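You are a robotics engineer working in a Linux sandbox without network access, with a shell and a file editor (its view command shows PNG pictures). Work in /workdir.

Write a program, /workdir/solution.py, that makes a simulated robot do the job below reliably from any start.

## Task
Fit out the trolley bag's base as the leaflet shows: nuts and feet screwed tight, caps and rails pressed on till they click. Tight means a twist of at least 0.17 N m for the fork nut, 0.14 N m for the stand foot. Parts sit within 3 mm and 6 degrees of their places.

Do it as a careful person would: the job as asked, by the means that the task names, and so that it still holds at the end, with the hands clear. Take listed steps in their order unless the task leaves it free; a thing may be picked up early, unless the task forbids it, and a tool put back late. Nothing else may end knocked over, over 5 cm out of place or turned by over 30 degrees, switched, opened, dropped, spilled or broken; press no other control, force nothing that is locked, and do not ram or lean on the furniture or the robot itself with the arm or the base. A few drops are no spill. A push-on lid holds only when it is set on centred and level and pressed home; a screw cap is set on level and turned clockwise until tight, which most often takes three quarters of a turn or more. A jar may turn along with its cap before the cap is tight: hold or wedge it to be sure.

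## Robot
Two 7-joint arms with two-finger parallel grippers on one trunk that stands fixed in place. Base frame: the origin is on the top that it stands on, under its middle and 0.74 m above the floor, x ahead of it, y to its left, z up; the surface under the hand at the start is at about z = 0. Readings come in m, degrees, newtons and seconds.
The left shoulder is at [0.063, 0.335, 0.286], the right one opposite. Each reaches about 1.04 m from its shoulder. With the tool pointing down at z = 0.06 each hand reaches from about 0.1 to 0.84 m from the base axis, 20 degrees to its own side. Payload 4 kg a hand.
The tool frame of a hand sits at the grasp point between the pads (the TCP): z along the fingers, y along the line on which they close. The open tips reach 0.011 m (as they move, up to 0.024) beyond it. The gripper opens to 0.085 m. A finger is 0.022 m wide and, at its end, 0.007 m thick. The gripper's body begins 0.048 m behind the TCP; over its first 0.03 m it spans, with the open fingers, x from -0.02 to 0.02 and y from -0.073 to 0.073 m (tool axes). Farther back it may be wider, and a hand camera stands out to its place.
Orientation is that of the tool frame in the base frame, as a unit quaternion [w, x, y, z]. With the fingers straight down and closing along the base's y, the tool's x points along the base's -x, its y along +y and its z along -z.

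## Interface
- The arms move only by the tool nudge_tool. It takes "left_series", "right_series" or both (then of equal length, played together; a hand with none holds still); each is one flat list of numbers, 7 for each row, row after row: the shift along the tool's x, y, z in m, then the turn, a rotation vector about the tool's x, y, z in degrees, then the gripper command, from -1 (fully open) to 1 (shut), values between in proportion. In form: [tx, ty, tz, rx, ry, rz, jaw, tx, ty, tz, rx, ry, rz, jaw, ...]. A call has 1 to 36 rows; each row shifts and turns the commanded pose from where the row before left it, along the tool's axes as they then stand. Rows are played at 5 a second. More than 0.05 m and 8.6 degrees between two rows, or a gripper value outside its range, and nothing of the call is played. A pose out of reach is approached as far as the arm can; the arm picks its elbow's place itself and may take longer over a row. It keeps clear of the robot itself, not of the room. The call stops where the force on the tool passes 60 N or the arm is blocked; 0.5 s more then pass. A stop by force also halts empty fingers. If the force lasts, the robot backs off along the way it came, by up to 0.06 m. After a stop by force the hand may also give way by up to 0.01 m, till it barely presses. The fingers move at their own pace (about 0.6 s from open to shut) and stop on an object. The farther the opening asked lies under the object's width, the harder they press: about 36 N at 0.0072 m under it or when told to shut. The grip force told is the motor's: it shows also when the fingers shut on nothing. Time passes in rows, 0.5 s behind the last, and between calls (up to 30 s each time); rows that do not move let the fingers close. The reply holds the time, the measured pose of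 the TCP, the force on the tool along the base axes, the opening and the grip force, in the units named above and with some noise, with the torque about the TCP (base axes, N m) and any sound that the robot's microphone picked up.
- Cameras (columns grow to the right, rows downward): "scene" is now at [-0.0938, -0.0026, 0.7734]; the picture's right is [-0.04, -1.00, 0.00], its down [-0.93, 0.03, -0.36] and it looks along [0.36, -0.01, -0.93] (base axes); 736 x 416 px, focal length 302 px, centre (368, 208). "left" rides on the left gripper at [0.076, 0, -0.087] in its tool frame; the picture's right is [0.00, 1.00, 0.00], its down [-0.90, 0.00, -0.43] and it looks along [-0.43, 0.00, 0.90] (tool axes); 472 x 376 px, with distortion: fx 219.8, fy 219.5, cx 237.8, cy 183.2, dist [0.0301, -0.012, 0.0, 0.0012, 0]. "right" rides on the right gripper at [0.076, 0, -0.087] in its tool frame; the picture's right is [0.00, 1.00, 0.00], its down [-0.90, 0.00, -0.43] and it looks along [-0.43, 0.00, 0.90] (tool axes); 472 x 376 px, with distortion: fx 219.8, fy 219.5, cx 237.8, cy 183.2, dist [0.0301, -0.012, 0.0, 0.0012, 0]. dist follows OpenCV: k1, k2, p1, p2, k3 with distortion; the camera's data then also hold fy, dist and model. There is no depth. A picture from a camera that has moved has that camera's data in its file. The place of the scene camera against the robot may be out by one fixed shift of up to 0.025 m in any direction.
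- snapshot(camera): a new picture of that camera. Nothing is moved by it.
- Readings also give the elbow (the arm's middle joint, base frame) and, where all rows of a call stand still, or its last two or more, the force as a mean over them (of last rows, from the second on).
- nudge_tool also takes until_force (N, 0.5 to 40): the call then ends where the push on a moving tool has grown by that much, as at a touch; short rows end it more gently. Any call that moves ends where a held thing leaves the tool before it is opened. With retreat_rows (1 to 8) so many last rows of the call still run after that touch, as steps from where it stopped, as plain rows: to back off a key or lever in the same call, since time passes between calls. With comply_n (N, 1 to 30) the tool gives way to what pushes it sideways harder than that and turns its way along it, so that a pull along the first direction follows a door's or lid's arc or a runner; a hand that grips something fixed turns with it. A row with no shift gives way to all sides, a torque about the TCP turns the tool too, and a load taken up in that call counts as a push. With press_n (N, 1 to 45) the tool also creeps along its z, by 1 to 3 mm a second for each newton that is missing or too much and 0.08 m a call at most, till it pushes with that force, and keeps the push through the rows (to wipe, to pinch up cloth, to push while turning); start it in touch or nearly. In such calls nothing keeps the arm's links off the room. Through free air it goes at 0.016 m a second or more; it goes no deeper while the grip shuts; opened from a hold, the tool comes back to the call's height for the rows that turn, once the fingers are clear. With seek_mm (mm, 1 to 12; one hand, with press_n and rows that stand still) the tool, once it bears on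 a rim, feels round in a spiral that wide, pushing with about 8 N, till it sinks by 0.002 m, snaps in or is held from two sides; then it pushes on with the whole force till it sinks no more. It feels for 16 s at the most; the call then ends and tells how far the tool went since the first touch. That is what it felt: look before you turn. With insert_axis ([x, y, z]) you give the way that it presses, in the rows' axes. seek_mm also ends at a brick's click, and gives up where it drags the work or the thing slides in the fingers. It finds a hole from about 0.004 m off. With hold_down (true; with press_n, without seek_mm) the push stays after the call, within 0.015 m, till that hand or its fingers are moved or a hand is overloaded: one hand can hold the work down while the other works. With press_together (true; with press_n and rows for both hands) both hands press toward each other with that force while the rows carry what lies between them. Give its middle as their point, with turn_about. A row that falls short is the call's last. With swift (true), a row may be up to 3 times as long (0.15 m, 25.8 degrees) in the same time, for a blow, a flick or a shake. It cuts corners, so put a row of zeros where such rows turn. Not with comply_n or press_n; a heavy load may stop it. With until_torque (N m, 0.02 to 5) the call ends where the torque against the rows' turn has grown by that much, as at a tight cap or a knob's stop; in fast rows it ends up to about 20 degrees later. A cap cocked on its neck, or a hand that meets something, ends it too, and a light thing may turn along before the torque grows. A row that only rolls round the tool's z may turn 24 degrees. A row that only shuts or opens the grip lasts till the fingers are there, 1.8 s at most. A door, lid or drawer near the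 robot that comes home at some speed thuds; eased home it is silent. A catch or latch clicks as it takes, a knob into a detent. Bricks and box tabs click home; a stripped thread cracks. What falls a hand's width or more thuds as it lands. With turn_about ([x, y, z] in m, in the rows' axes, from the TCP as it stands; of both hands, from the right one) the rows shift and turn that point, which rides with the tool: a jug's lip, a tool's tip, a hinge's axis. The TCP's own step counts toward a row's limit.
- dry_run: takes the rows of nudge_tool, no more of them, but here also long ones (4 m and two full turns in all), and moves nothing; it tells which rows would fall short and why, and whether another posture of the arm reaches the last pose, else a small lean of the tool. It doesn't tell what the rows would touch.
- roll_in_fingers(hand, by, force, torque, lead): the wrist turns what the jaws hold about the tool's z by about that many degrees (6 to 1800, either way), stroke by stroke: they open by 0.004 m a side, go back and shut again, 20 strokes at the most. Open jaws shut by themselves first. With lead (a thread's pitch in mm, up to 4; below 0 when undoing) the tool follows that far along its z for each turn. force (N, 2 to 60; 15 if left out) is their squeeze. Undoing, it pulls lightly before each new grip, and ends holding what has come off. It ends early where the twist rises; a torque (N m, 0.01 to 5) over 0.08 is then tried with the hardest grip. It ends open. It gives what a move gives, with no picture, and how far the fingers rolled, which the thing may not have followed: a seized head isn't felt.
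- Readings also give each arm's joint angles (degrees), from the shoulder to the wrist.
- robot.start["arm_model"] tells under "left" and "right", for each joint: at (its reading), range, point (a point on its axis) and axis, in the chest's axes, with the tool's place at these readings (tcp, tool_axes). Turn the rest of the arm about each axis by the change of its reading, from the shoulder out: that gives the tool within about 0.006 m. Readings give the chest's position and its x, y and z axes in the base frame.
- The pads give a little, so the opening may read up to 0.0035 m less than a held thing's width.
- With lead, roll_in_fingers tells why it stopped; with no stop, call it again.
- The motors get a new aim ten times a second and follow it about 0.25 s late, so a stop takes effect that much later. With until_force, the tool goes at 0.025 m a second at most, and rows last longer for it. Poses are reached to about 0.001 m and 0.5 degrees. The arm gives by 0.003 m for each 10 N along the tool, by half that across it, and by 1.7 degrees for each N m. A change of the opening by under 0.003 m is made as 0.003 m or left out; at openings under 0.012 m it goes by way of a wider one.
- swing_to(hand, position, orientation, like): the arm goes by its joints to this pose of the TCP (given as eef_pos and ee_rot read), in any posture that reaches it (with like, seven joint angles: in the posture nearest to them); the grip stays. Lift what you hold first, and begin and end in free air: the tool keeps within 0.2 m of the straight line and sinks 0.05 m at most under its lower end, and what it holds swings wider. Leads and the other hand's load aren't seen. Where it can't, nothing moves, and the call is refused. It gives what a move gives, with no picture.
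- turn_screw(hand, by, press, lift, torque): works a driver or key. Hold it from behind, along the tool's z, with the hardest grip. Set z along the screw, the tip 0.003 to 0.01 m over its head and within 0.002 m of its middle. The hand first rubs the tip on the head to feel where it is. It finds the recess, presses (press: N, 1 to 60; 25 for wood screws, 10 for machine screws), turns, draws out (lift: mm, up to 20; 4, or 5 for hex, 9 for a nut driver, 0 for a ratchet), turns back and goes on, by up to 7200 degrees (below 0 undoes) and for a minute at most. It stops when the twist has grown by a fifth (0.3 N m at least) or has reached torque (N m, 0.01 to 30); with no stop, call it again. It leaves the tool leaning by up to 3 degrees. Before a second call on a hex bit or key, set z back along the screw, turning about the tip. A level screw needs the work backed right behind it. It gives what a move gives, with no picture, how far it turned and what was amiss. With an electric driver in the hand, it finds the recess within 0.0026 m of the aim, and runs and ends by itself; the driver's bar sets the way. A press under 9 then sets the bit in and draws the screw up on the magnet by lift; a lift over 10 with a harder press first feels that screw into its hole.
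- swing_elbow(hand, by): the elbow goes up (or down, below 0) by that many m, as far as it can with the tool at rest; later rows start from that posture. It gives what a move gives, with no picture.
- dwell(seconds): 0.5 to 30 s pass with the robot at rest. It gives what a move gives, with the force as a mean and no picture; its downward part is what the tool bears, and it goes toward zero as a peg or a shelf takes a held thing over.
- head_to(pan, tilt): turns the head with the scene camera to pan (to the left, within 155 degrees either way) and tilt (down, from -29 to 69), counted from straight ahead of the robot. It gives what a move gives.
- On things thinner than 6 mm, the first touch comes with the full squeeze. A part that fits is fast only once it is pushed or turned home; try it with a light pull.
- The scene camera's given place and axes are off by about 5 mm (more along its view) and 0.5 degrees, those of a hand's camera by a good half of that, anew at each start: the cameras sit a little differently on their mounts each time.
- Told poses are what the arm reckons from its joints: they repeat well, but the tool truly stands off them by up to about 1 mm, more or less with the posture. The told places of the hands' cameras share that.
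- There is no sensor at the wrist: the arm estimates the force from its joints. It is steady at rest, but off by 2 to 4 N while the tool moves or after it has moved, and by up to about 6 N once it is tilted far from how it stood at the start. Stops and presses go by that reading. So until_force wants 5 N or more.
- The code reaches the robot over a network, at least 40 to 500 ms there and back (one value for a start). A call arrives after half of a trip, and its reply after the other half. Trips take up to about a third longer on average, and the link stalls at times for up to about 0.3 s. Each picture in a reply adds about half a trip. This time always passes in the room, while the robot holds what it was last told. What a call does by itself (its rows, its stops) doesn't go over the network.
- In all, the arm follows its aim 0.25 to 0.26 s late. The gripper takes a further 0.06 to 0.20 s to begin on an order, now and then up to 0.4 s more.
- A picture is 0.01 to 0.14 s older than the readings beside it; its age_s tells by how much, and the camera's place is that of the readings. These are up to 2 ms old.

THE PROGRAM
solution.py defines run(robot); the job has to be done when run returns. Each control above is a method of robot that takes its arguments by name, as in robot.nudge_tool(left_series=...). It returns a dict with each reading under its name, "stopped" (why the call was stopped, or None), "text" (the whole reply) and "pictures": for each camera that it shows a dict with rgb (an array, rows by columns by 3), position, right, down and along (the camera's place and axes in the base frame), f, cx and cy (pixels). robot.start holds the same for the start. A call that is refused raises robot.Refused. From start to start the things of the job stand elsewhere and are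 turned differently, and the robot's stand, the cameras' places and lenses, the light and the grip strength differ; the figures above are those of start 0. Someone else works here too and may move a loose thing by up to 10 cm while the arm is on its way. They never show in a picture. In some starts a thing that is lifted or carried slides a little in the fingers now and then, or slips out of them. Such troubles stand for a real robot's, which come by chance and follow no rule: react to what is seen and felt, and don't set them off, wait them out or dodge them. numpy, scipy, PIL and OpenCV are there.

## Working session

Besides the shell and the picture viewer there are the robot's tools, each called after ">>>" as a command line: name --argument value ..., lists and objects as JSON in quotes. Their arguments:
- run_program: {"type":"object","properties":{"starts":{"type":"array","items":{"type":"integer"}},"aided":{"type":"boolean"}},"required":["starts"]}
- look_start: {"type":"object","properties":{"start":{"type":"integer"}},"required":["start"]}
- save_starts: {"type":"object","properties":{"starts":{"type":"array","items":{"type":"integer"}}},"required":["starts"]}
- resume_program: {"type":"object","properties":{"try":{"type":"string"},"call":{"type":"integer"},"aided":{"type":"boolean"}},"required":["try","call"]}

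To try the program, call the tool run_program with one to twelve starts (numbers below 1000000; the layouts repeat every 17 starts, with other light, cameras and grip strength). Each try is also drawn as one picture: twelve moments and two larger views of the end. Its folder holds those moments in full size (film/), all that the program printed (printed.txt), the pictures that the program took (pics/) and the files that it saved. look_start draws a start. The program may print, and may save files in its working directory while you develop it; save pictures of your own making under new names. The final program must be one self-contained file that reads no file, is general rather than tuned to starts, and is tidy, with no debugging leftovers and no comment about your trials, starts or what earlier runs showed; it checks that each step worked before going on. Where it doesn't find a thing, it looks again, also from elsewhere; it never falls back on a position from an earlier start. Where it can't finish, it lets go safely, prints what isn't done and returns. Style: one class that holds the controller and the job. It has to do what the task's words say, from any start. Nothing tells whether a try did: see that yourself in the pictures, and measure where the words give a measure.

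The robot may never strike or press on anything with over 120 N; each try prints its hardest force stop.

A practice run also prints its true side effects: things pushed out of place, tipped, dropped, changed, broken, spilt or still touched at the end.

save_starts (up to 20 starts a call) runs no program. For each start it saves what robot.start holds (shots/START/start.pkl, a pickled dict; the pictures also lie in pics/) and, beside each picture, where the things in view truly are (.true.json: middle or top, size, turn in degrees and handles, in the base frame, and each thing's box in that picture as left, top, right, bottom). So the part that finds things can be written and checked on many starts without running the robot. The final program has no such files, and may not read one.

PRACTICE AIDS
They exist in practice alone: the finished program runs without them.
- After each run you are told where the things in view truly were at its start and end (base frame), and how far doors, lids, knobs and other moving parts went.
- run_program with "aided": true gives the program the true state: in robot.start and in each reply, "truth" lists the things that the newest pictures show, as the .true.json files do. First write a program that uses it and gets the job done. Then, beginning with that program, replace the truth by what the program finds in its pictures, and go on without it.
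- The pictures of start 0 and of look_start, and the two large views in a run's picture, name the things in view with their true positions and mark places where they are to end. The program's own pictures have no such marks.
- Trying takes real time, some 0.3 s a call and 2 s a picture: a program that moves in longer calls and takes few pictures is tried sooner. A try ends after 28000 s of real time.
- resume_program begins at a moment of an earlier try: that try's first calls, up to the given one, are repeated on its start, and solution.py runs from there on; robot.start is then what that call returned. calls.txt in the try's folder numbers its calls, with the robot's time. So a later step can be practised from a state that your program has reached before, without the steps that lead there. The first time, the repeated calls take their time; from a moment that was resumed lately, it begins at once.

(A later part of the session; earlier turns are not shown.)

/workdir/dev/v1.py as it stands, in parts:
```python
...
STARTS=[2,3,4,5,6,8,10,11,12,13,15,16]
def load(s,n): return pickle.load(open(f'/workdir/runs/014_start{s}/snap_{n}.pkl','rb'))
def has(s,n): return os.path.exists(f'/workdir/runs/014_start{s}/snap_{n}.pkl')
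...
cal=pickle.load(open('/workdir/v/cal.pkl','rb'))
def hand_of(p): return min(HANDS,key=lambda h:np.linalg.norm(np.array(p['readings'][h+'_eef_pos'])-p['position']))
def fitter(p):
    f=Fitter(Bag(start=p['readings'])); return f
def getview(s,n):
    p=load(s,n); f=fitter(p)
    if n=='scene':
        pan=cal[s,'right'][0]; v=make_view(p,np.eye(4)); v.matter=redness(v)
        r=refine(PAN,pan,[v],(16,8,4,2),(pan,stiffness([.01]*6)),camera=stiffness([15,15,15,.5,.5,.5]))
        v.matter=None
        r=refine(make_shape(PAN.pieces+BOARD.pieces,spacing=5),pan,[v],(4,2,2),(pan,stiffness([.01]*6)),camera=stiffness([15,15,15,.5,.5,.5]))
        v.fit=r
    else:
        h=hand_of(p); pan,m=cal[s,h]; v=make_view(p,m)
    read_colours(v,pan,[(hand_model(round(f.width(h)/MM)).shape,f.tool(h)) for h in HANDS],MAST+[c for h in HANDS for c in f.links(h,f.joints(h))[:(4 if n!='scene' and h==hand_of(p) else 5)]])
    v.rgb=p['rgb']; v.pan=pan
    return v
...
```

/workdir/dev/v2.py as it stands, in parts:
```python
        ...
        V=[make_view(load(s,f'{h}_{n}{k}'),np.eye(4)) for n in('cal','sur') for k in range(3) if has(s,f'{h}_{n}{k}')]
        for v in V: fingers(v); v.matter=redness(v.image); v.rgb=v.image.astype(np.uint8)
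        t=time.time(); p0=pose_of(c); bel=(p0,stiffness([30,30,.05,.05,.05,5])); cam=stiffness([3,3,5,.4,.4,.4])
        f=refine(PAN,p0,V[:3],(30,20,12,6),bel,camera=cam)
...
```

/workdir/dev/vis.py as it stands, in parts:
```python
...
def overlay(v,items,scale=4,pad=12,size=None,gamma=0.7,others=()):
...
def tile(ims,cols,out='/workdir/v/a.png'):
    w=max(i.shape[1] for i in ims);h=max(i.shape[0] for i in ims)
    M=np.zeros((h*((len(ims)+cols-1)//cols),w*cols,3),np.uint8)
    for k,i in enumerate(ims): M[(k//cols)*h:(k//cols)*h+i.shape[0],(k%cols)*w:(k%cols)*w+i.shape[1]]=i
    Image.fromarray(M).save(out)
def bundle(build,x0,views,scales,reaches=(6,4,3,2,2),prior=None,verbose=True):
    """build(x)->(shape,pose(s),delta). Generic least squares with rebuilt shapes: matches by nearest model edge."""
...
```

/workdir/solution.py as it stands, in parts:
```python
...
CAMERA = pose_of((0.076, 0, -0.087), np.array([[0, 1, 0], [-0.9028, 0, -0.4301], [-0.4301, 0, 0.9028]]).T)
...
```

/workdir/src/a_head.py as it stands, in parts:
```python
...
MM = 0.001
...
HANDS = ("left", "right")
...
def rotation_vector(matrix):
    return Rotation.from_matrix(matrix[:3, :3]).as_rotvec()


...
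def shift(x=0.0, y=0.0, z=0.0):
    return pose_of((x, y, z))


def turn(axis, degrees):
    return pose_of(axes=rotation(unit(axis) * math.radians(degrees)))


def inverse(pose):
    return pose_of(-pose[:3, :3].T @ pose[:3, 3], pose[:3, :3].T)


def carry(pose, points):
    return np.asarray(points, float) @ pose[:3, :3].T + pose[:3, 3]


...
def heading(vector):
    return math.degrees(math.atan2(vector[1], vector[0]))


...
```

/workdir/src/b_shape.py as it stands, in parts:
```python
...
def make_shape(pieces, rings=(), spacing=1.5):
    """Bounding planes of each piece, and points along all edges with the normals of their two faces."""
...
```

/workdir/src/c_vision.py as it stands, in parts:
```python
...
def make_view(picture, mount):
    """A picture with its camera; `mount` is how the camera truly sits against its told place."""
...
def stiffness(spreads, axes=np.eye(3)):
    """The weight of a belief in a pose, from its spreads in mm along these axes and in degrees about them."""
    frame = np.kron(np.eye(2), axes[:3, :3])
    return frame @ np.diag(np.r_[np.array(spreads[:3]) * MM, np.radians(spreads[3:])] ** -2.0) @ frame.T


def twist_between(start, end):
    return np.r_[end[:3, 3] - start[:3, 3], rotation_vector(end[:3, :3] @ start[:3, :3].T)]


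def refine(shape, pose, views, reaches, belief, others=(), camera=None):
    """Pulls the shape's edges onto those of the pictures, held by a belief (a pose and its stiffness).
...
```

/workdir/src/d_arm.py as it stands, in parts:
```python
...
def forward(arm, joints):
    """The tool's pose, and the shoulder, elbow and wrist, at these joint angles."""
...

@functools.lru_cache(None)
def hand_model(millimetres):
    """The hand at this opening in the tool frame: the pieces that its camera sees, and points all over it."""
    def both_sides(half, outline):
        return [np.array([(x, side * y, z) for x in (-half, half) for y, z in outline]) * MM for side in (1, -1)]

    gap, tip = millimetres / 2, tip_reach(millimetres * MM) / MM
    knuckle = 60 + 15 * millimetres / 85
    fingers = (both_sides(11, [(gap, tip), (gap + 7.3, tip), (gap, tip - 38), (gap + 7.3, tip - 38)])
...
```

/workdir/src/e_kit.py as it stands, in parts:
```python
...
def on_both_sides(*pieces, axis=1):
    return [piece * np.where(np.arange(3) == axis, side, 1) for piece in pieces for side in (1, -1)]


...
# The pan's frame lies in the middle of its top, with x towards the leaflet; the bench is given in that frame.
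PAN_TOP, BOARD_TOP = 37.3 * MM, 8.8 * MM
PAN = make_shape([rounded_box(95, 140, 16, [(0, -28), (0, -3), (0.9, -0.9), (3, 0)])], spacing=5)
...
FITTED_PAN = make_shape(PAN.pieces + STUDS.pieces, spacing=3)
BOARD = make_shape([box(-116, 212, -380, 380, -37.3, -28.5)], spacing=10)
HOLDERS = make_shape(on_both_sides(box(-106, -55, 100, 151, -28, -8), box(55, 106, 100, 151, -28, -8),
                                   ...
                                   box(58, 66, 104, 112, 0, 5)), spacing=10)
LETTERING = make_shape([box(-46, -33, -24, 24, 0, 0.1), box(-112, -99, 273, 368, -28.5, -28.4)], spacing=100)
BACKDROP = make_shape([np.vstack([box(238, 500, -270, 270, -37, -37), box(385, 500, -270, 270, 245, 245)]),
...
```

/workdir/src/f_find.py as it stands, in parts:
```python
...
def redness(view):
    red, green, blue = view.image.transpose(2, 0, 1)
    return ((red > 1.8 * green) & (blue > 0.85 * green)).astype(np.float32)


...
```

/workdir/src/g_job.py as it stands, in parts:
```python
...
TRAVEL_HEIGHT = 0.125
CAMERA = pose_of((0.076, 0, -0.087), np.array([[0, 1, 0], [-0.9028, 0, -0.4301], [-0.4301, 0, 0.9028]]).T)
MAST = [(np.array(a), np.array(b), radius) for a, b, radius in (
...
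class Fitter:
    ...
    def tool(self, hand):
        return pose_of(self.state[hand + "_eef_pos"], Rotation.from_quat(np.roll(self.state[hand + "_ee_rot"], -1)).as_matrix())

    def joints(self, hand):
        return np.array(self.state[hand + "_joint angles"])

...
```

View /workdir/v/a.png

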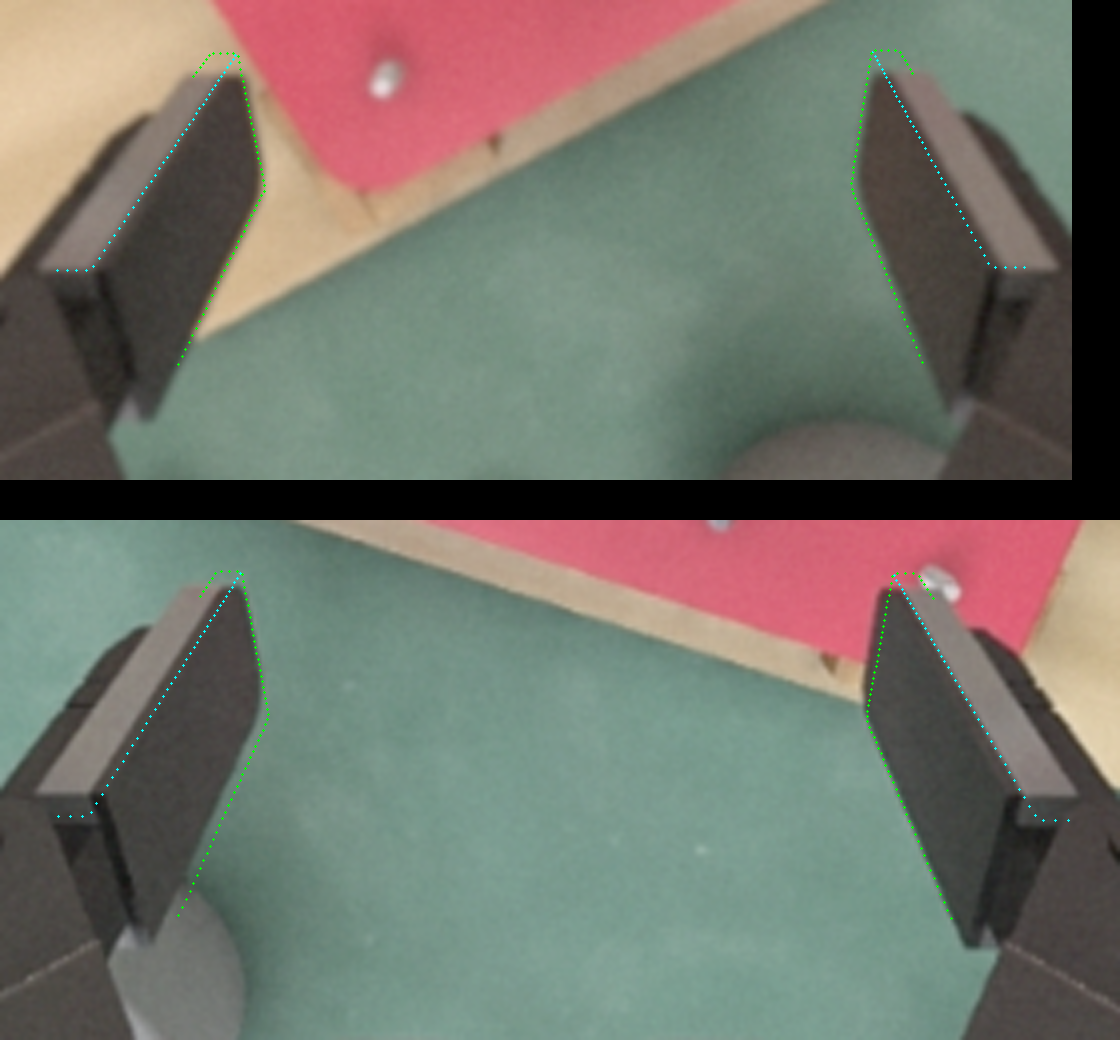

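```bash
cd /workdir && cat > dev/v8.py <<'EOF'
exec(open('/workdir/dev/v1.py').read())
def camrel(s,h):
    st=pickle.load(open(f'/workdir/shots/{s}/start.pkl','rb')); f=Fitter(Bag(start=st))
    return inverse(f.tool(h))@make_view(st['pictures'][h],np.eye(4)).told, st['pictures'][h]
if __name__=='__main__':
  for s in (0,2,3,4,5):
    for h in HANDS:
        c,p=camrel(s,h); print(s,h,(c[:3,3]*1000).round(2),np.degrees(rotation_vector(inverse(CAMERA)@c)).round(2),p['f'],p['cx'],p['cy'],p['dist'])
  for n in ('left_cal0','left_cal1','left_sur0','part7_a','part7_b','part8_a','part8_b'):
    p=load(4,n); f=fitter(p); h=hand_of(p); c=inverse(f.tool(h))@make_view(p,np.eye(4)).told; print(n,h,(c[:3,3]*1000).round(2),np.degrees(rotation_vector(inverse(CAMERA)@c)).round(2))
  ims=[]
  for s in (6,11):
    A=np.median([load(s,os.path.basename(f)[5:-4])['rgb'] for f in glob.glob(f'/workdir/runs/014_start{s}/snap_left*.pkl')],0)
    ims.append(cv2.resize((255*(A[195:335,80:190]/255)**.6).astype(np.uint8),None,fx=5,fy=5,interpolation=cv2.INTER_CUBIC))
  tile(ims,2)
EOF
python3 dev/v8.py
```

```text
0 left [ 75.8   0.4 -85.6] [-0.   -0.06  0.08] 219.8 237.8 183.2 [ 0.03  -0.012  0.     0.001  0.   ]
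0 right [ 77.    1.  -86.8] [ 0.03 -0.04  0.09] 219.8 237.8 183.2 [ 0.03  -0.012  0.     0.001  0.   ]
2 left [ 75.8  -0.2 -85.8] [-0.03  0.09  0.05] 219.8 237.8 183.2 [ 0.03  -0.012  0.     0.001  0.   ]
2 right [ 76.02   1.25 -86.85] [0.02 0.08 0.12] 219.8 237.8 183.2 [ 0.03  -0.012  0.     0.001  0.   ]
3 left [ 75.9  -0.2 -85.6] [-0.06 -0.   -0.  ] 219.8 237.8 183.2 [ 0.03  -0.012  0.     0.001  0.   ]
3 right [ 76.    1.2 -86.8] [-0.02 -0.08  0.03] 219.8 237.8 183.2 [ 0.03  -0.012  0.     0.001  0.   ]
4 left [ 76.23   0.61 -85.85] [-0.01 -0.02  0.1 ] 219.8 237.8 183.2 [ 0.03  -0.012  0.     0.001  0.   ]
4 right [ 76.8   0.5 -86.6] [-0.02  0.04  0.01] 219.8 237.8 183.2 [ 0.03  -0.012  0.     0.001  0.   ]
5 left [ 76.38   0.53 -86.16] [ 0.02 -0.04  0.13] 219.8 237.8 183.2 [ 0.03  -0.012  0.     0.001  0.   ]
5 right [ 77.1   0.  -86.5] [-0.01 -0.03  0.02] 219.8 237.8 183.2 [ 0.03  -0.012  0.     0.001  0.   ]
left_cal0 left [ 76.9    0.19 -86.02] [-0.03 -0.04 -0.01]
left_cal1 left [ 76.52  -0.59 -85.81] [-0.03  0.06 -0.05]
left_sur0 left [ 76.7   -0.17 -85.92] [-0.02 -0.02  0.14]
part7_a left [ 76.64  -0.8  -86.01] [ 0.01  0.1  -0.05]
part7_b left [ 76.96  -0.02 -86.12] [ 0.08 -0.11 -0.1 ]
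part8_a left [ 77.04  -0.45 -85.81] [-0.03 -0.01  0.03]
part8_b left [ 77.21  -0.23 -85.61] [-0.04 -0.04  0.04]
```

View /workdir/v/a.png

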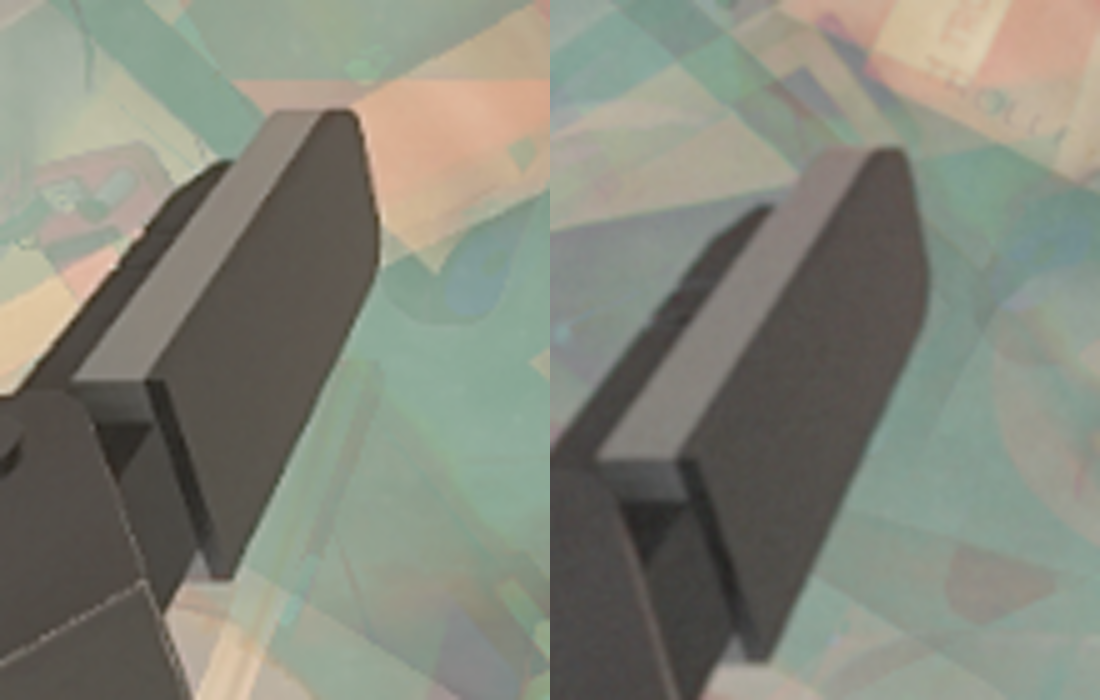

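```bash
cd /workdir && cat > dev/v9.py <<'EOF'
exec(open('/workdir/dev/v1.py').read())
for s in (4,12):
  for H in HANDS:
    D=[];R=[];Q=[]
    for fn in sorted(glob.glob(f'/workdir/runs/014_start{s}/snap_*.pkl')):
        n=os.path.basename(fn)[5:-4]
        if n=='scene': continue
        p=load(s,n); f=fitter(p); h=hand_of(p)
        if h!=H: continue
        T=f.tool(h); d=(p['position']-carry(T,CAMERA[:3,3]))*1000; fk=forward(f.arms[h],f.joints(h))[0]
        D.append(d);R.append(T[:3,:3]);Q.append(T[:3,3])
        if s==4 and H=='left' and not n.endswith('_a'): print(n,T[:3,3].round(2),round(heading(-T[:3,0])),d.round(1),((fk[:3,3]-T[:3,3])*1000).round(1))
    D=np.array(D); A=np.vstack([np.c_[np.eye(3),r] for r in R]); x=np.linalg.lstsq(A,D.ravel(),rcond=None)[0]
    print(s,H,len(D),'std',D.std(0).round(2),'const world+tool',x.round(2),'res',(D.ravel()-A@x).reshape(-1,3).std(0).round(2))
EOF
python3 dev/v9.py
```

```text
left_cal0 [0.22 0.12 0.19] -103 [ 0.4  0.8 -1. ] [-0.2  0.6 -0.1]
left_cal1 [0.15 0.15 0.15] -163 [ 0.6  0.8 -1. ] [ 0.1  0.  -0.1]
left_cal2 [0.24 0.19 0.19] 77 [-0.1 -0.1 -1.1] [-0.2  0.1 -0. ]
left_sur0 [0.27 0.45 0.24] -150 [ 0.7  0.6 -0.9] [-0.1  0.1  0.2]
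left_sur1 [0.14 0.34 0.25] -150 [ 0.6  0.8 -1.5] [ 0.3  0.1 -0.2]
left_sur2 [0.14 0.44 0.25] -150 [ 0.8  0.2 -1.2] [ 0.3 -0.  -0.2]
part10_b [0.18 0.48 0.14] -143 [ 0.9  0.1 -1. ] [ 0.2 -0.3 -0.1]
part11_b [0.22 0.48 0.11] -143 [ 0.6  0.4 -0.9] [-0.2 -0.   0.1]
part12_b [0.44 0.54 0.1 ] -143 [ 0.5  1.2 -1.8] [-0.   0.7 -0. ]
part13_b [0.38 0.55 0.1 ] -143 [ 0.6  0.  -1.1] [-0.1 -0.1 -0.4]
part1_b [ 0.05 -0.14  0.08] 157 [ 0.5  0.2 -1.4] [ 0.4  0.3 -0.2]
part2_b [ 0.44 -0.13  0.13] -143 [ 0.9  0.6 -1.3] [ 0.   0.2 -0.6]
part4_b [ 0.21 -0.09  0.14] -173 [ 0.5  0.4 -1.1] [ 0.4 -0.3 -0.1]
part5_b [0.4  0.33 0.13] -113 [ 0.6  0.8 -1.1] [0.3 0.  0.4]
part6_b [0.01 0.44 0.08] -83 [ 0.5  0.4 -1.1] [-0.3  0.  -0.2]
part7_b [0.22 0.41 0.09] -173 [ 0.7  0.1 -1.1] [ 0.4  0.4 -0. ]
part8_b [0.36 0.44 0.13] -173 [ 1.2  0.4 -1.4] [0.6 0.5 0.1]
part9_b [0.27 0.46 0.11] -173 [ 0.7  0.  -1.1] [ 0.2  0.2 -0.2]
4 left 30 std [0.24 0.3  0.18] const world+tool [ 0.32  0.41 -0.75  0.36  0.06  0.4 ] res [0.21 0.25 0.18]
4 right 8 std [0.17 0.35 0.14] const world+tool [-0.52  0.53 -0.07  0.26  0.03  0.15] res [0.15 0.27 0.15]
12 left 28 std [0.32 0.27 0.15] const world+tool [ 0.1   0.57 -0.96  0.33 -0.05  0.43] res [0.2  0.22 0.15]
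12 right 12 std [0.31 0.23 0.16] const world+tool [-0.97  0.61  0.31  0.2  -0.11  0.47] res [0.28 0.17 0.15]
```

```bash
cd /workdir && sed -i 's/CAMERA = pose_of((0.076, 0, -0.087)/CAMERA = pose_of((0.0763, 0, -0.0866)/' src/g_job.py && python3 - <<'EOF'
s=open('/workdir/dev/v1.py').read()
s=s.replace("def load(s,n): return pickle.load(open(f'/workdir/runs/014_start{s}/snap_{n}.pkl','rb'))",'''@functools.lru_cache(None)
def offs(s,h):
    st=pickle.load(open(f'/workdir/shots/{s}/start.pkl','rb')); f=Fitter(Bag(start=st))
    return carry(f.tool(h),CAMERA[:3,3])-st['pictures'][h]['position']
def load(s,n):
    p=pickle.load(open(f'/workdir/runs/014_start{s}/snap_{n}.pkl','rb'))
    if n!='scene': p['position']=p['position']+offs(s,hand_of(p))
    return p''')
open('/workdir/dev/v1.py','w').write(s)
s=open('/workdir/dev/v2.py').read(); s=s[:s.index('# ortho')].replace('redness(v.image)','redness(v)').replace("stiffness([30,30,.05,","stiffness([30,30,ZS,").replace("out={}","out={}; ZS=float(sys.argv[1])")
open('/workdir/dev/v2.py','w').write(s)
EOF
python3 dev/v2.py 2 | awk '{print $1,$2,$4,$5,$6,$7}' | paste - - ; python3 dev/v2.py .05 >/dev/null
cat > dev/v7.py <<'EOF'
exec(open('/workdir/dev/v1.py').read())
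def pads(tip=10,half=11,thick=6.3,gap=42.5,length=37.5,rad=4):
    o=[(s*(half-rad+rad*math.cos(a)),tip-rad+rad*math.sin(a)) for s in(1,-1) for a in np.linspace(0,np.pi/2,5)]+[(half,tip-length),(-half,tip-length)]
    sh=make_shape(on_both_sides(np.array([(x,y,z) for x,z in o for y in(gap,gap+thick)])*MM),spacing=1)
    p=sh.points/MM; ay=np.abs(p[:,1])
    keep=((p[:,0]>half-rad)&~((ay>gap+thick-.01)&(p[:,2]<tip-6)&(p[:,2]>tip-length+.01)))|((ay<gap+.01)&(p[:,2]>tip-length+8))
    for k in 'points tangents face1 face2 sharp lengths'.split(): setattr(sh,k,getattr(sh,k)[keep])
    return sh
R=[];ims=[]
for s in STARTS:
    for h in HANDS:
        V=[]
        for n in ('cal0','cal1','sur0','sur1','sur2'):
            p=load(s,f'{h}_{n}'); v=make_view(p,cal[s,h][1]); v.told=CAMERA; v.pose=CAMERA@cal[s,h][1]; v.rgb=p['rgb']; V.append(v)
        mk=functools.lru_cache(4)(lambda d:pads(*d))
        x,sd=bundle(lambda x:(mk(tuple(x[4:])),shift(x[0]*MM,x[1]*MM,x[2]*MM)@turn(Z,x[3]),None),[0,0,0,0,10,11,6.3,42.5,37.5,4],V,[2,2,2,.5,.01,.2,.2,.01,.3,.3],reaches=(6,4,3,2,2),verbose=False)
        print(s,h[0],x.round(2)); R.append(x)
        if s in(2,) : ims.append(overlay(V[1],[(mk(tuple(x[4:])),shift(x[0]*MM,x[1]*MM,x[2]*MM)@turn(Z,x[3]))],scale=4))
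R=np.array(R); print(R.mean(0),R.std(0)); print(R[::2].mean(0),R[1::2].mean(0)); tile(ims,1)
EOF
python3 dev/v7.py
```

```text
2 l [290.4 -79. 37.7] [0.08	2 r [290.8 -78.7 37.1] [0.1
3 l [290.6 220.5 37.2] [-0.01	3 r [290.3 219.3 37. ]
4 l [240.6 169.7 37.2] [	4 r [239.8 169.9 36.7] [-0.02
5 l [291.5 18.2 35.5] [-0.13	5 r [290. 19.7 37.2] [
6 l [289.6 19.7 37. ]	6 r [289.1 19.9 36.6] [-0.07
8 l [291.1 119.6 35.2] [-0.06	8 r [290.1 119.9 36.6] [-0.1
10 l [290.1 19.6 36.5] [0.01	10 r [290.2 21.2 37.4] [0.02
11 l [240.4 69.7 37.3] [-0.01	11 r [240.3 69.6 36.8] [-0.05
12 l [240.3 70. 34.8] [0.01	12 r [240.6 71.5 36.2] [0.02
13 l [290.1 -80. 36.3] [0.05	13 r [290.3 -79.8 36. ]
15 l [240.4 69.8 35.8] [-0.02	15 r [240.1 69.3 36.7] [-0.06
16 l [240.4 70.3 37. ]	16 r [241. 70.4 37.5] [-0.04
2 l [ 1.97  0.47 -1.13  0.09 10.   11.77  4.56 42.5  38.39  6.67]
2 r [ 1.34  0.23  0.97 -0.01 10.   12.01  4.2  42.5  39.29  7.28]
3 l [ 1.53  0.52 -0.04 -0.11 10.   11.95  4.29 42.5  39.11  8.82]
3 r [ 1.05  0.31  0.12 -0.11 10.   11.92  4.68 42.5  39.23  7.05]
4 l [ 1.72 -0.43  0.1   0.14 10.   11.98  3.78 42.5  39.17  7.45]
4 r [ 0.85  0.05  0.59 -0.02 10.   11.96  4.55 42.5  39.22  8.82]
5 l [ 2.33 -0.25  1.18  0.21 10.   10.9   3.27 42.5  40.48  4.78]
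5 r [ 1.43 -0.12  0.53  0.37 10.   12.02  4.36 42.5  39.28  9.1 ]
6 l [ 1.69  0.53  0.43  0.05 10.   12.01  4.45 42.5  39.06  8.44]
6 r [ 1.07 -0.4  -0.14  0.13 10.   12.01  4.42 42.5  39.2   8.84]
8 l [ 2.72  0.25  0.89  0.04 10.   12.09  1.9  42.49 42.1   4.57]
8 r [ 1.99  0.28 -0.36 -0.   10.   12.01  4.17 42.5  39.3   7.45]
10 l [ 1.75  0.37  0.26 -0.06 10.   12.05  4.05 42.5  39.31  7.94]
10 r [ 1.25  0.05  1.1  -0.   10.   12.01  4.29 42.5  39.33  8.82]
11 l [ 1.11  0.17  0.51 -0.04 10.   11.88  4.77 42.5  38.94  7.44]
11 r [ 1.34  0.17 -0.09  0.11 10.   11.83  4.37 42.5  38.9   7.73]
12 l [ 2.16 -0.37 -0.78  0.29 10.   10.81  6.36 42.5  37.02  5.11]
12 r [ 2.22  1.22  0.08 -0.09 10.   12.05  4.28 42.5  39.01  8.87]
13 l [ 1.24  0.23  0.15  0.13 10.   12.02  3.9  42.5  39.34  5.67]
13 r [ 1.42  0.61  0.05 -0.16 10.   12.03  4.45 42.5  39.25  8.52]
15 l [ 1.59 -0.07  0.31  0.06 10.   12.09  3.83 42.5  39.44  8.27]
15 r [ 1.67  0.25  0.1   0.08 10.   12.06  3.83 42.5  39.52  9.03]
16 l [ 1.89  0.67 -0.29 -0.01 10.   11.81  4.44 42.5  38.69  7.57]
16 r [ 2.25  0.01  0.53  0.09 10.   12.01  4.56 42.5  39.18  8.75]
[ 1.648  0.198  0.211  0.048 10.    11.886  4.24  42.497 39.239  7.626] [0.462 0.372 0.54  0.124 0.    0.322 0.725 0.001 0.822 1.351]
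[ 1.807  0.175  0.132  0.066 10.    11.779  4.132 42.498 39.254  6.895] [ 1.489  0.222  0.291  0.03  10.    11.993  4.347 42.497 39.224  8.356]
```

View /workdir/v/a.png

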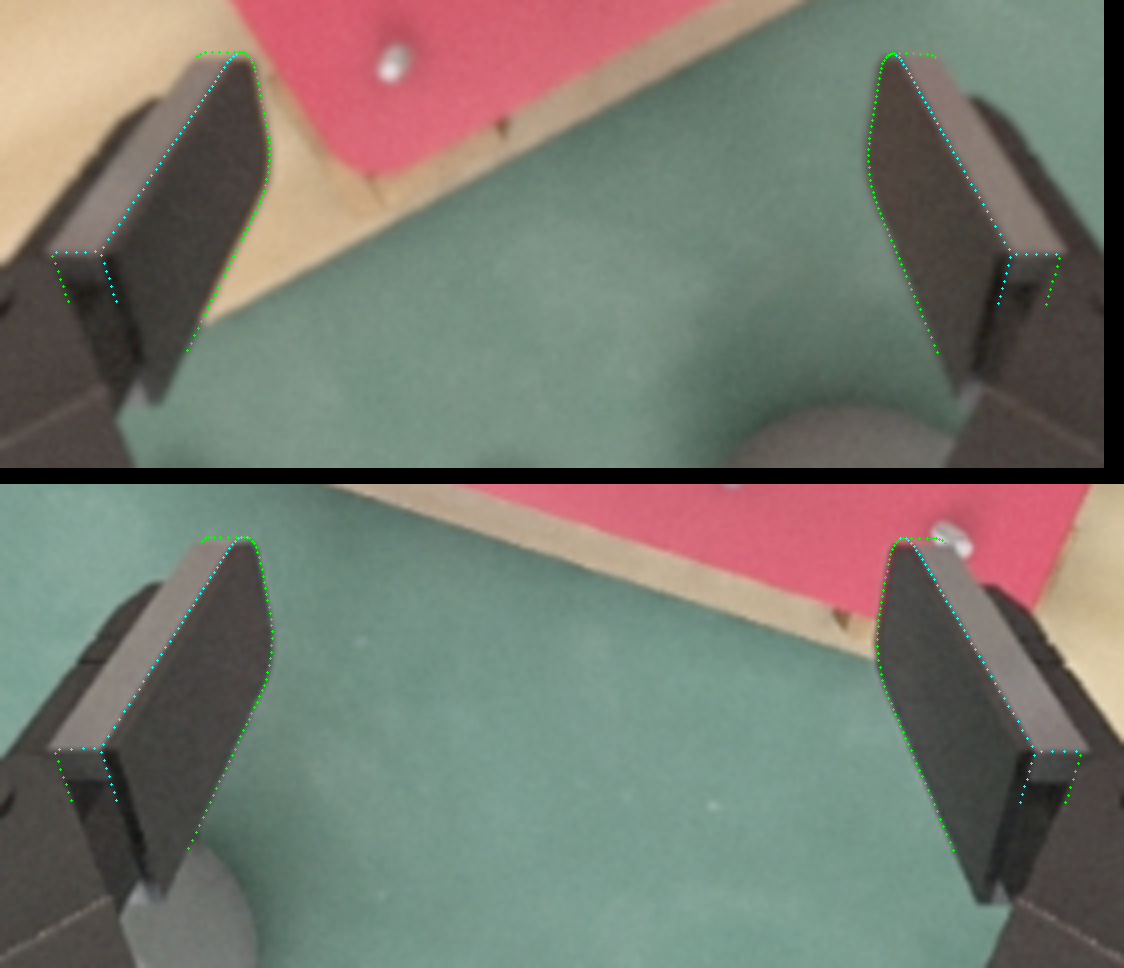

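```bash
cd /workdir && sed -i 's/PAN_TOP, BOARD_TOP = 37.3 \* MM, 8.8 \* MM/PAN_TOP, BOARD_TOP = 37 * MM, 8.8 * MM/; s/-37.3, -28.5)/-37, -28.2)/; s/-28.5, -28.4)/-28.2, -28.1)/' src/e_kit.py && python3 dev/v2.py .05 >/dev/null; cat > dev/v9.py <<'EOF'
exec(open('/workdir/dev/v1.py').read())
for s,h in ((12,'left'),(8,'left'),(5,'left'),(11,'left')):
    pan,m=cal[s,h]; print(s,h,pan[:3,3]*1000)
    for n in ('cal0','cal1','cal2','sur0','sur1'):
        p=load(s,f'{h}_{n}'); v=getview(s,f'{h}_{n}')
        r=refine(FITTED_PAN,pan,[v],(3,2,2),(pan,stiffness([5,5,5,.05,.05,2])))
        w=twist_between(pan,r.pose); print('  ',n,p['age_s'],(w[:3]*1000).round(1),np.degrees(w[5]).round(2),round(r.share,2),round(r.length),np.round(p['readings'][h+'_joint angles']), round(p['readings']['time_s'],1))
EOF
python3 dev/v9.py
```

```text
12 left [240.046  70.16   36.985]
   cal0 0.044 [ 0.1  0.8 -0. ] 0.01 0.92 423 [  64.   11.   -1.  119.    0.   50. -128.] 28.8
   cal1 0.017 [-0.2 -0.1  0.1] 0.01 0.89 464 [ 84.   4.  -7. 140.  27.  35. -99.] 31.1
   cal2 0.025 [ 0.1 -0.4  0.1] -0.13 0.89 395 [ 58.  10.  -5. 120.  11.  56.  47.] 39.5
   sur0 0.029 [-3.4 -0.5 -0.9] 0.12 0.76 182 [ -4. -19.  -0. 135.   5.  55. -29.] 44.7
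   sur1 0.038 [-0.2  1.  -0.4] 0.17 0.81 191 [ 26.  -7.  -0. 128.  -9.  77. -23.] 47.1
8 left [291.016 119.64   36.974]
   cal0 0.04 [ 0.   0.6 -0.1] -0.03 0.9 390 [  51.   12.   -3.  117.    1.   51. -127.] 31.1
   cal1 0.036 [-0.2 -0.1 -0.1] -0.03 0.92 475 [ 71.   5.  -6. 139.  27.  35. -98.] 34.4
   cal2 0.018 [ 0.  -0.1  0.2] -0.03 0.89 396 [ 47.  11.  -5. 118.  11.  57.  48.] 43.6
   sur0 0.043 [-1.4 -0.8 -2. ] 0.11 0.79 215 [ -7. -10.   3. 130.   5.  51. -23.] 49.1
   sur1 0.025 [0.5 2.5 1. ] 0.07 0.93 134 [ 18.  -8.  -2. 130.  -7.  78. -17.] 52.5
5 left [291.352  18.179  36.981]
   cal0 0.034 [ 0.1  0.5 -0.1] -0.13 0.87 419 [  59.   20.   -1.  106.    0.   54. -126.] 27.9
   cal1 0.024 [-0.1  0.   0.1] 0.05 0.9 492 [ 71.   8.  -2. 135.  24.  29. -69.] 31.7
   cal2 0.038 [ 0.  -0.4  0.2] 0.01 0.89 390 [ 57.  19.  -2. 108.  10.  60.  50.] 38.8
   sur0 0.056 [-0.1 -0.7 -1.9] -0.09 0.8 231 [ -5. -12.   1. 131.  -1.  51.   7.] 42.8
   sur1 0.044 [-0.4  0.7  0.1] 0.42 0.85 116 [ 67. -18.  -2. 131.  -6.  68. -67.] 47.7
11 left [240.393  69.693  37.007]
   cal0 0.032 [ 0. -0.  0.] -0.0 0.91 429 [  62.   12.   -2.  117.    1.   51. -128.] 29.7
   cal1 0.036 [0.1 0.  0. ] 0.01 0.92 487 [ 84.   5.  -4. 139.  27.  35. -98.] 32.6
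   cal2 0.032 [-0.   0.1 -0.1] -0.04 0.92 397 [ 59.  11.  -4. 118.  11.  57.  48.] 41.4
   sur0 0.024 [-0.5 -2.2 -2.6] 0.14 0.78 193 [ -1. -17.   0. 134.   6.  54. -32.] 47.0
   sur1 0.025 [ 0.8  0.4 -1.1] 0.05 0.82 125 [ 68. -24.   0. 134.  -1.  75.  -7.] 51.6
```

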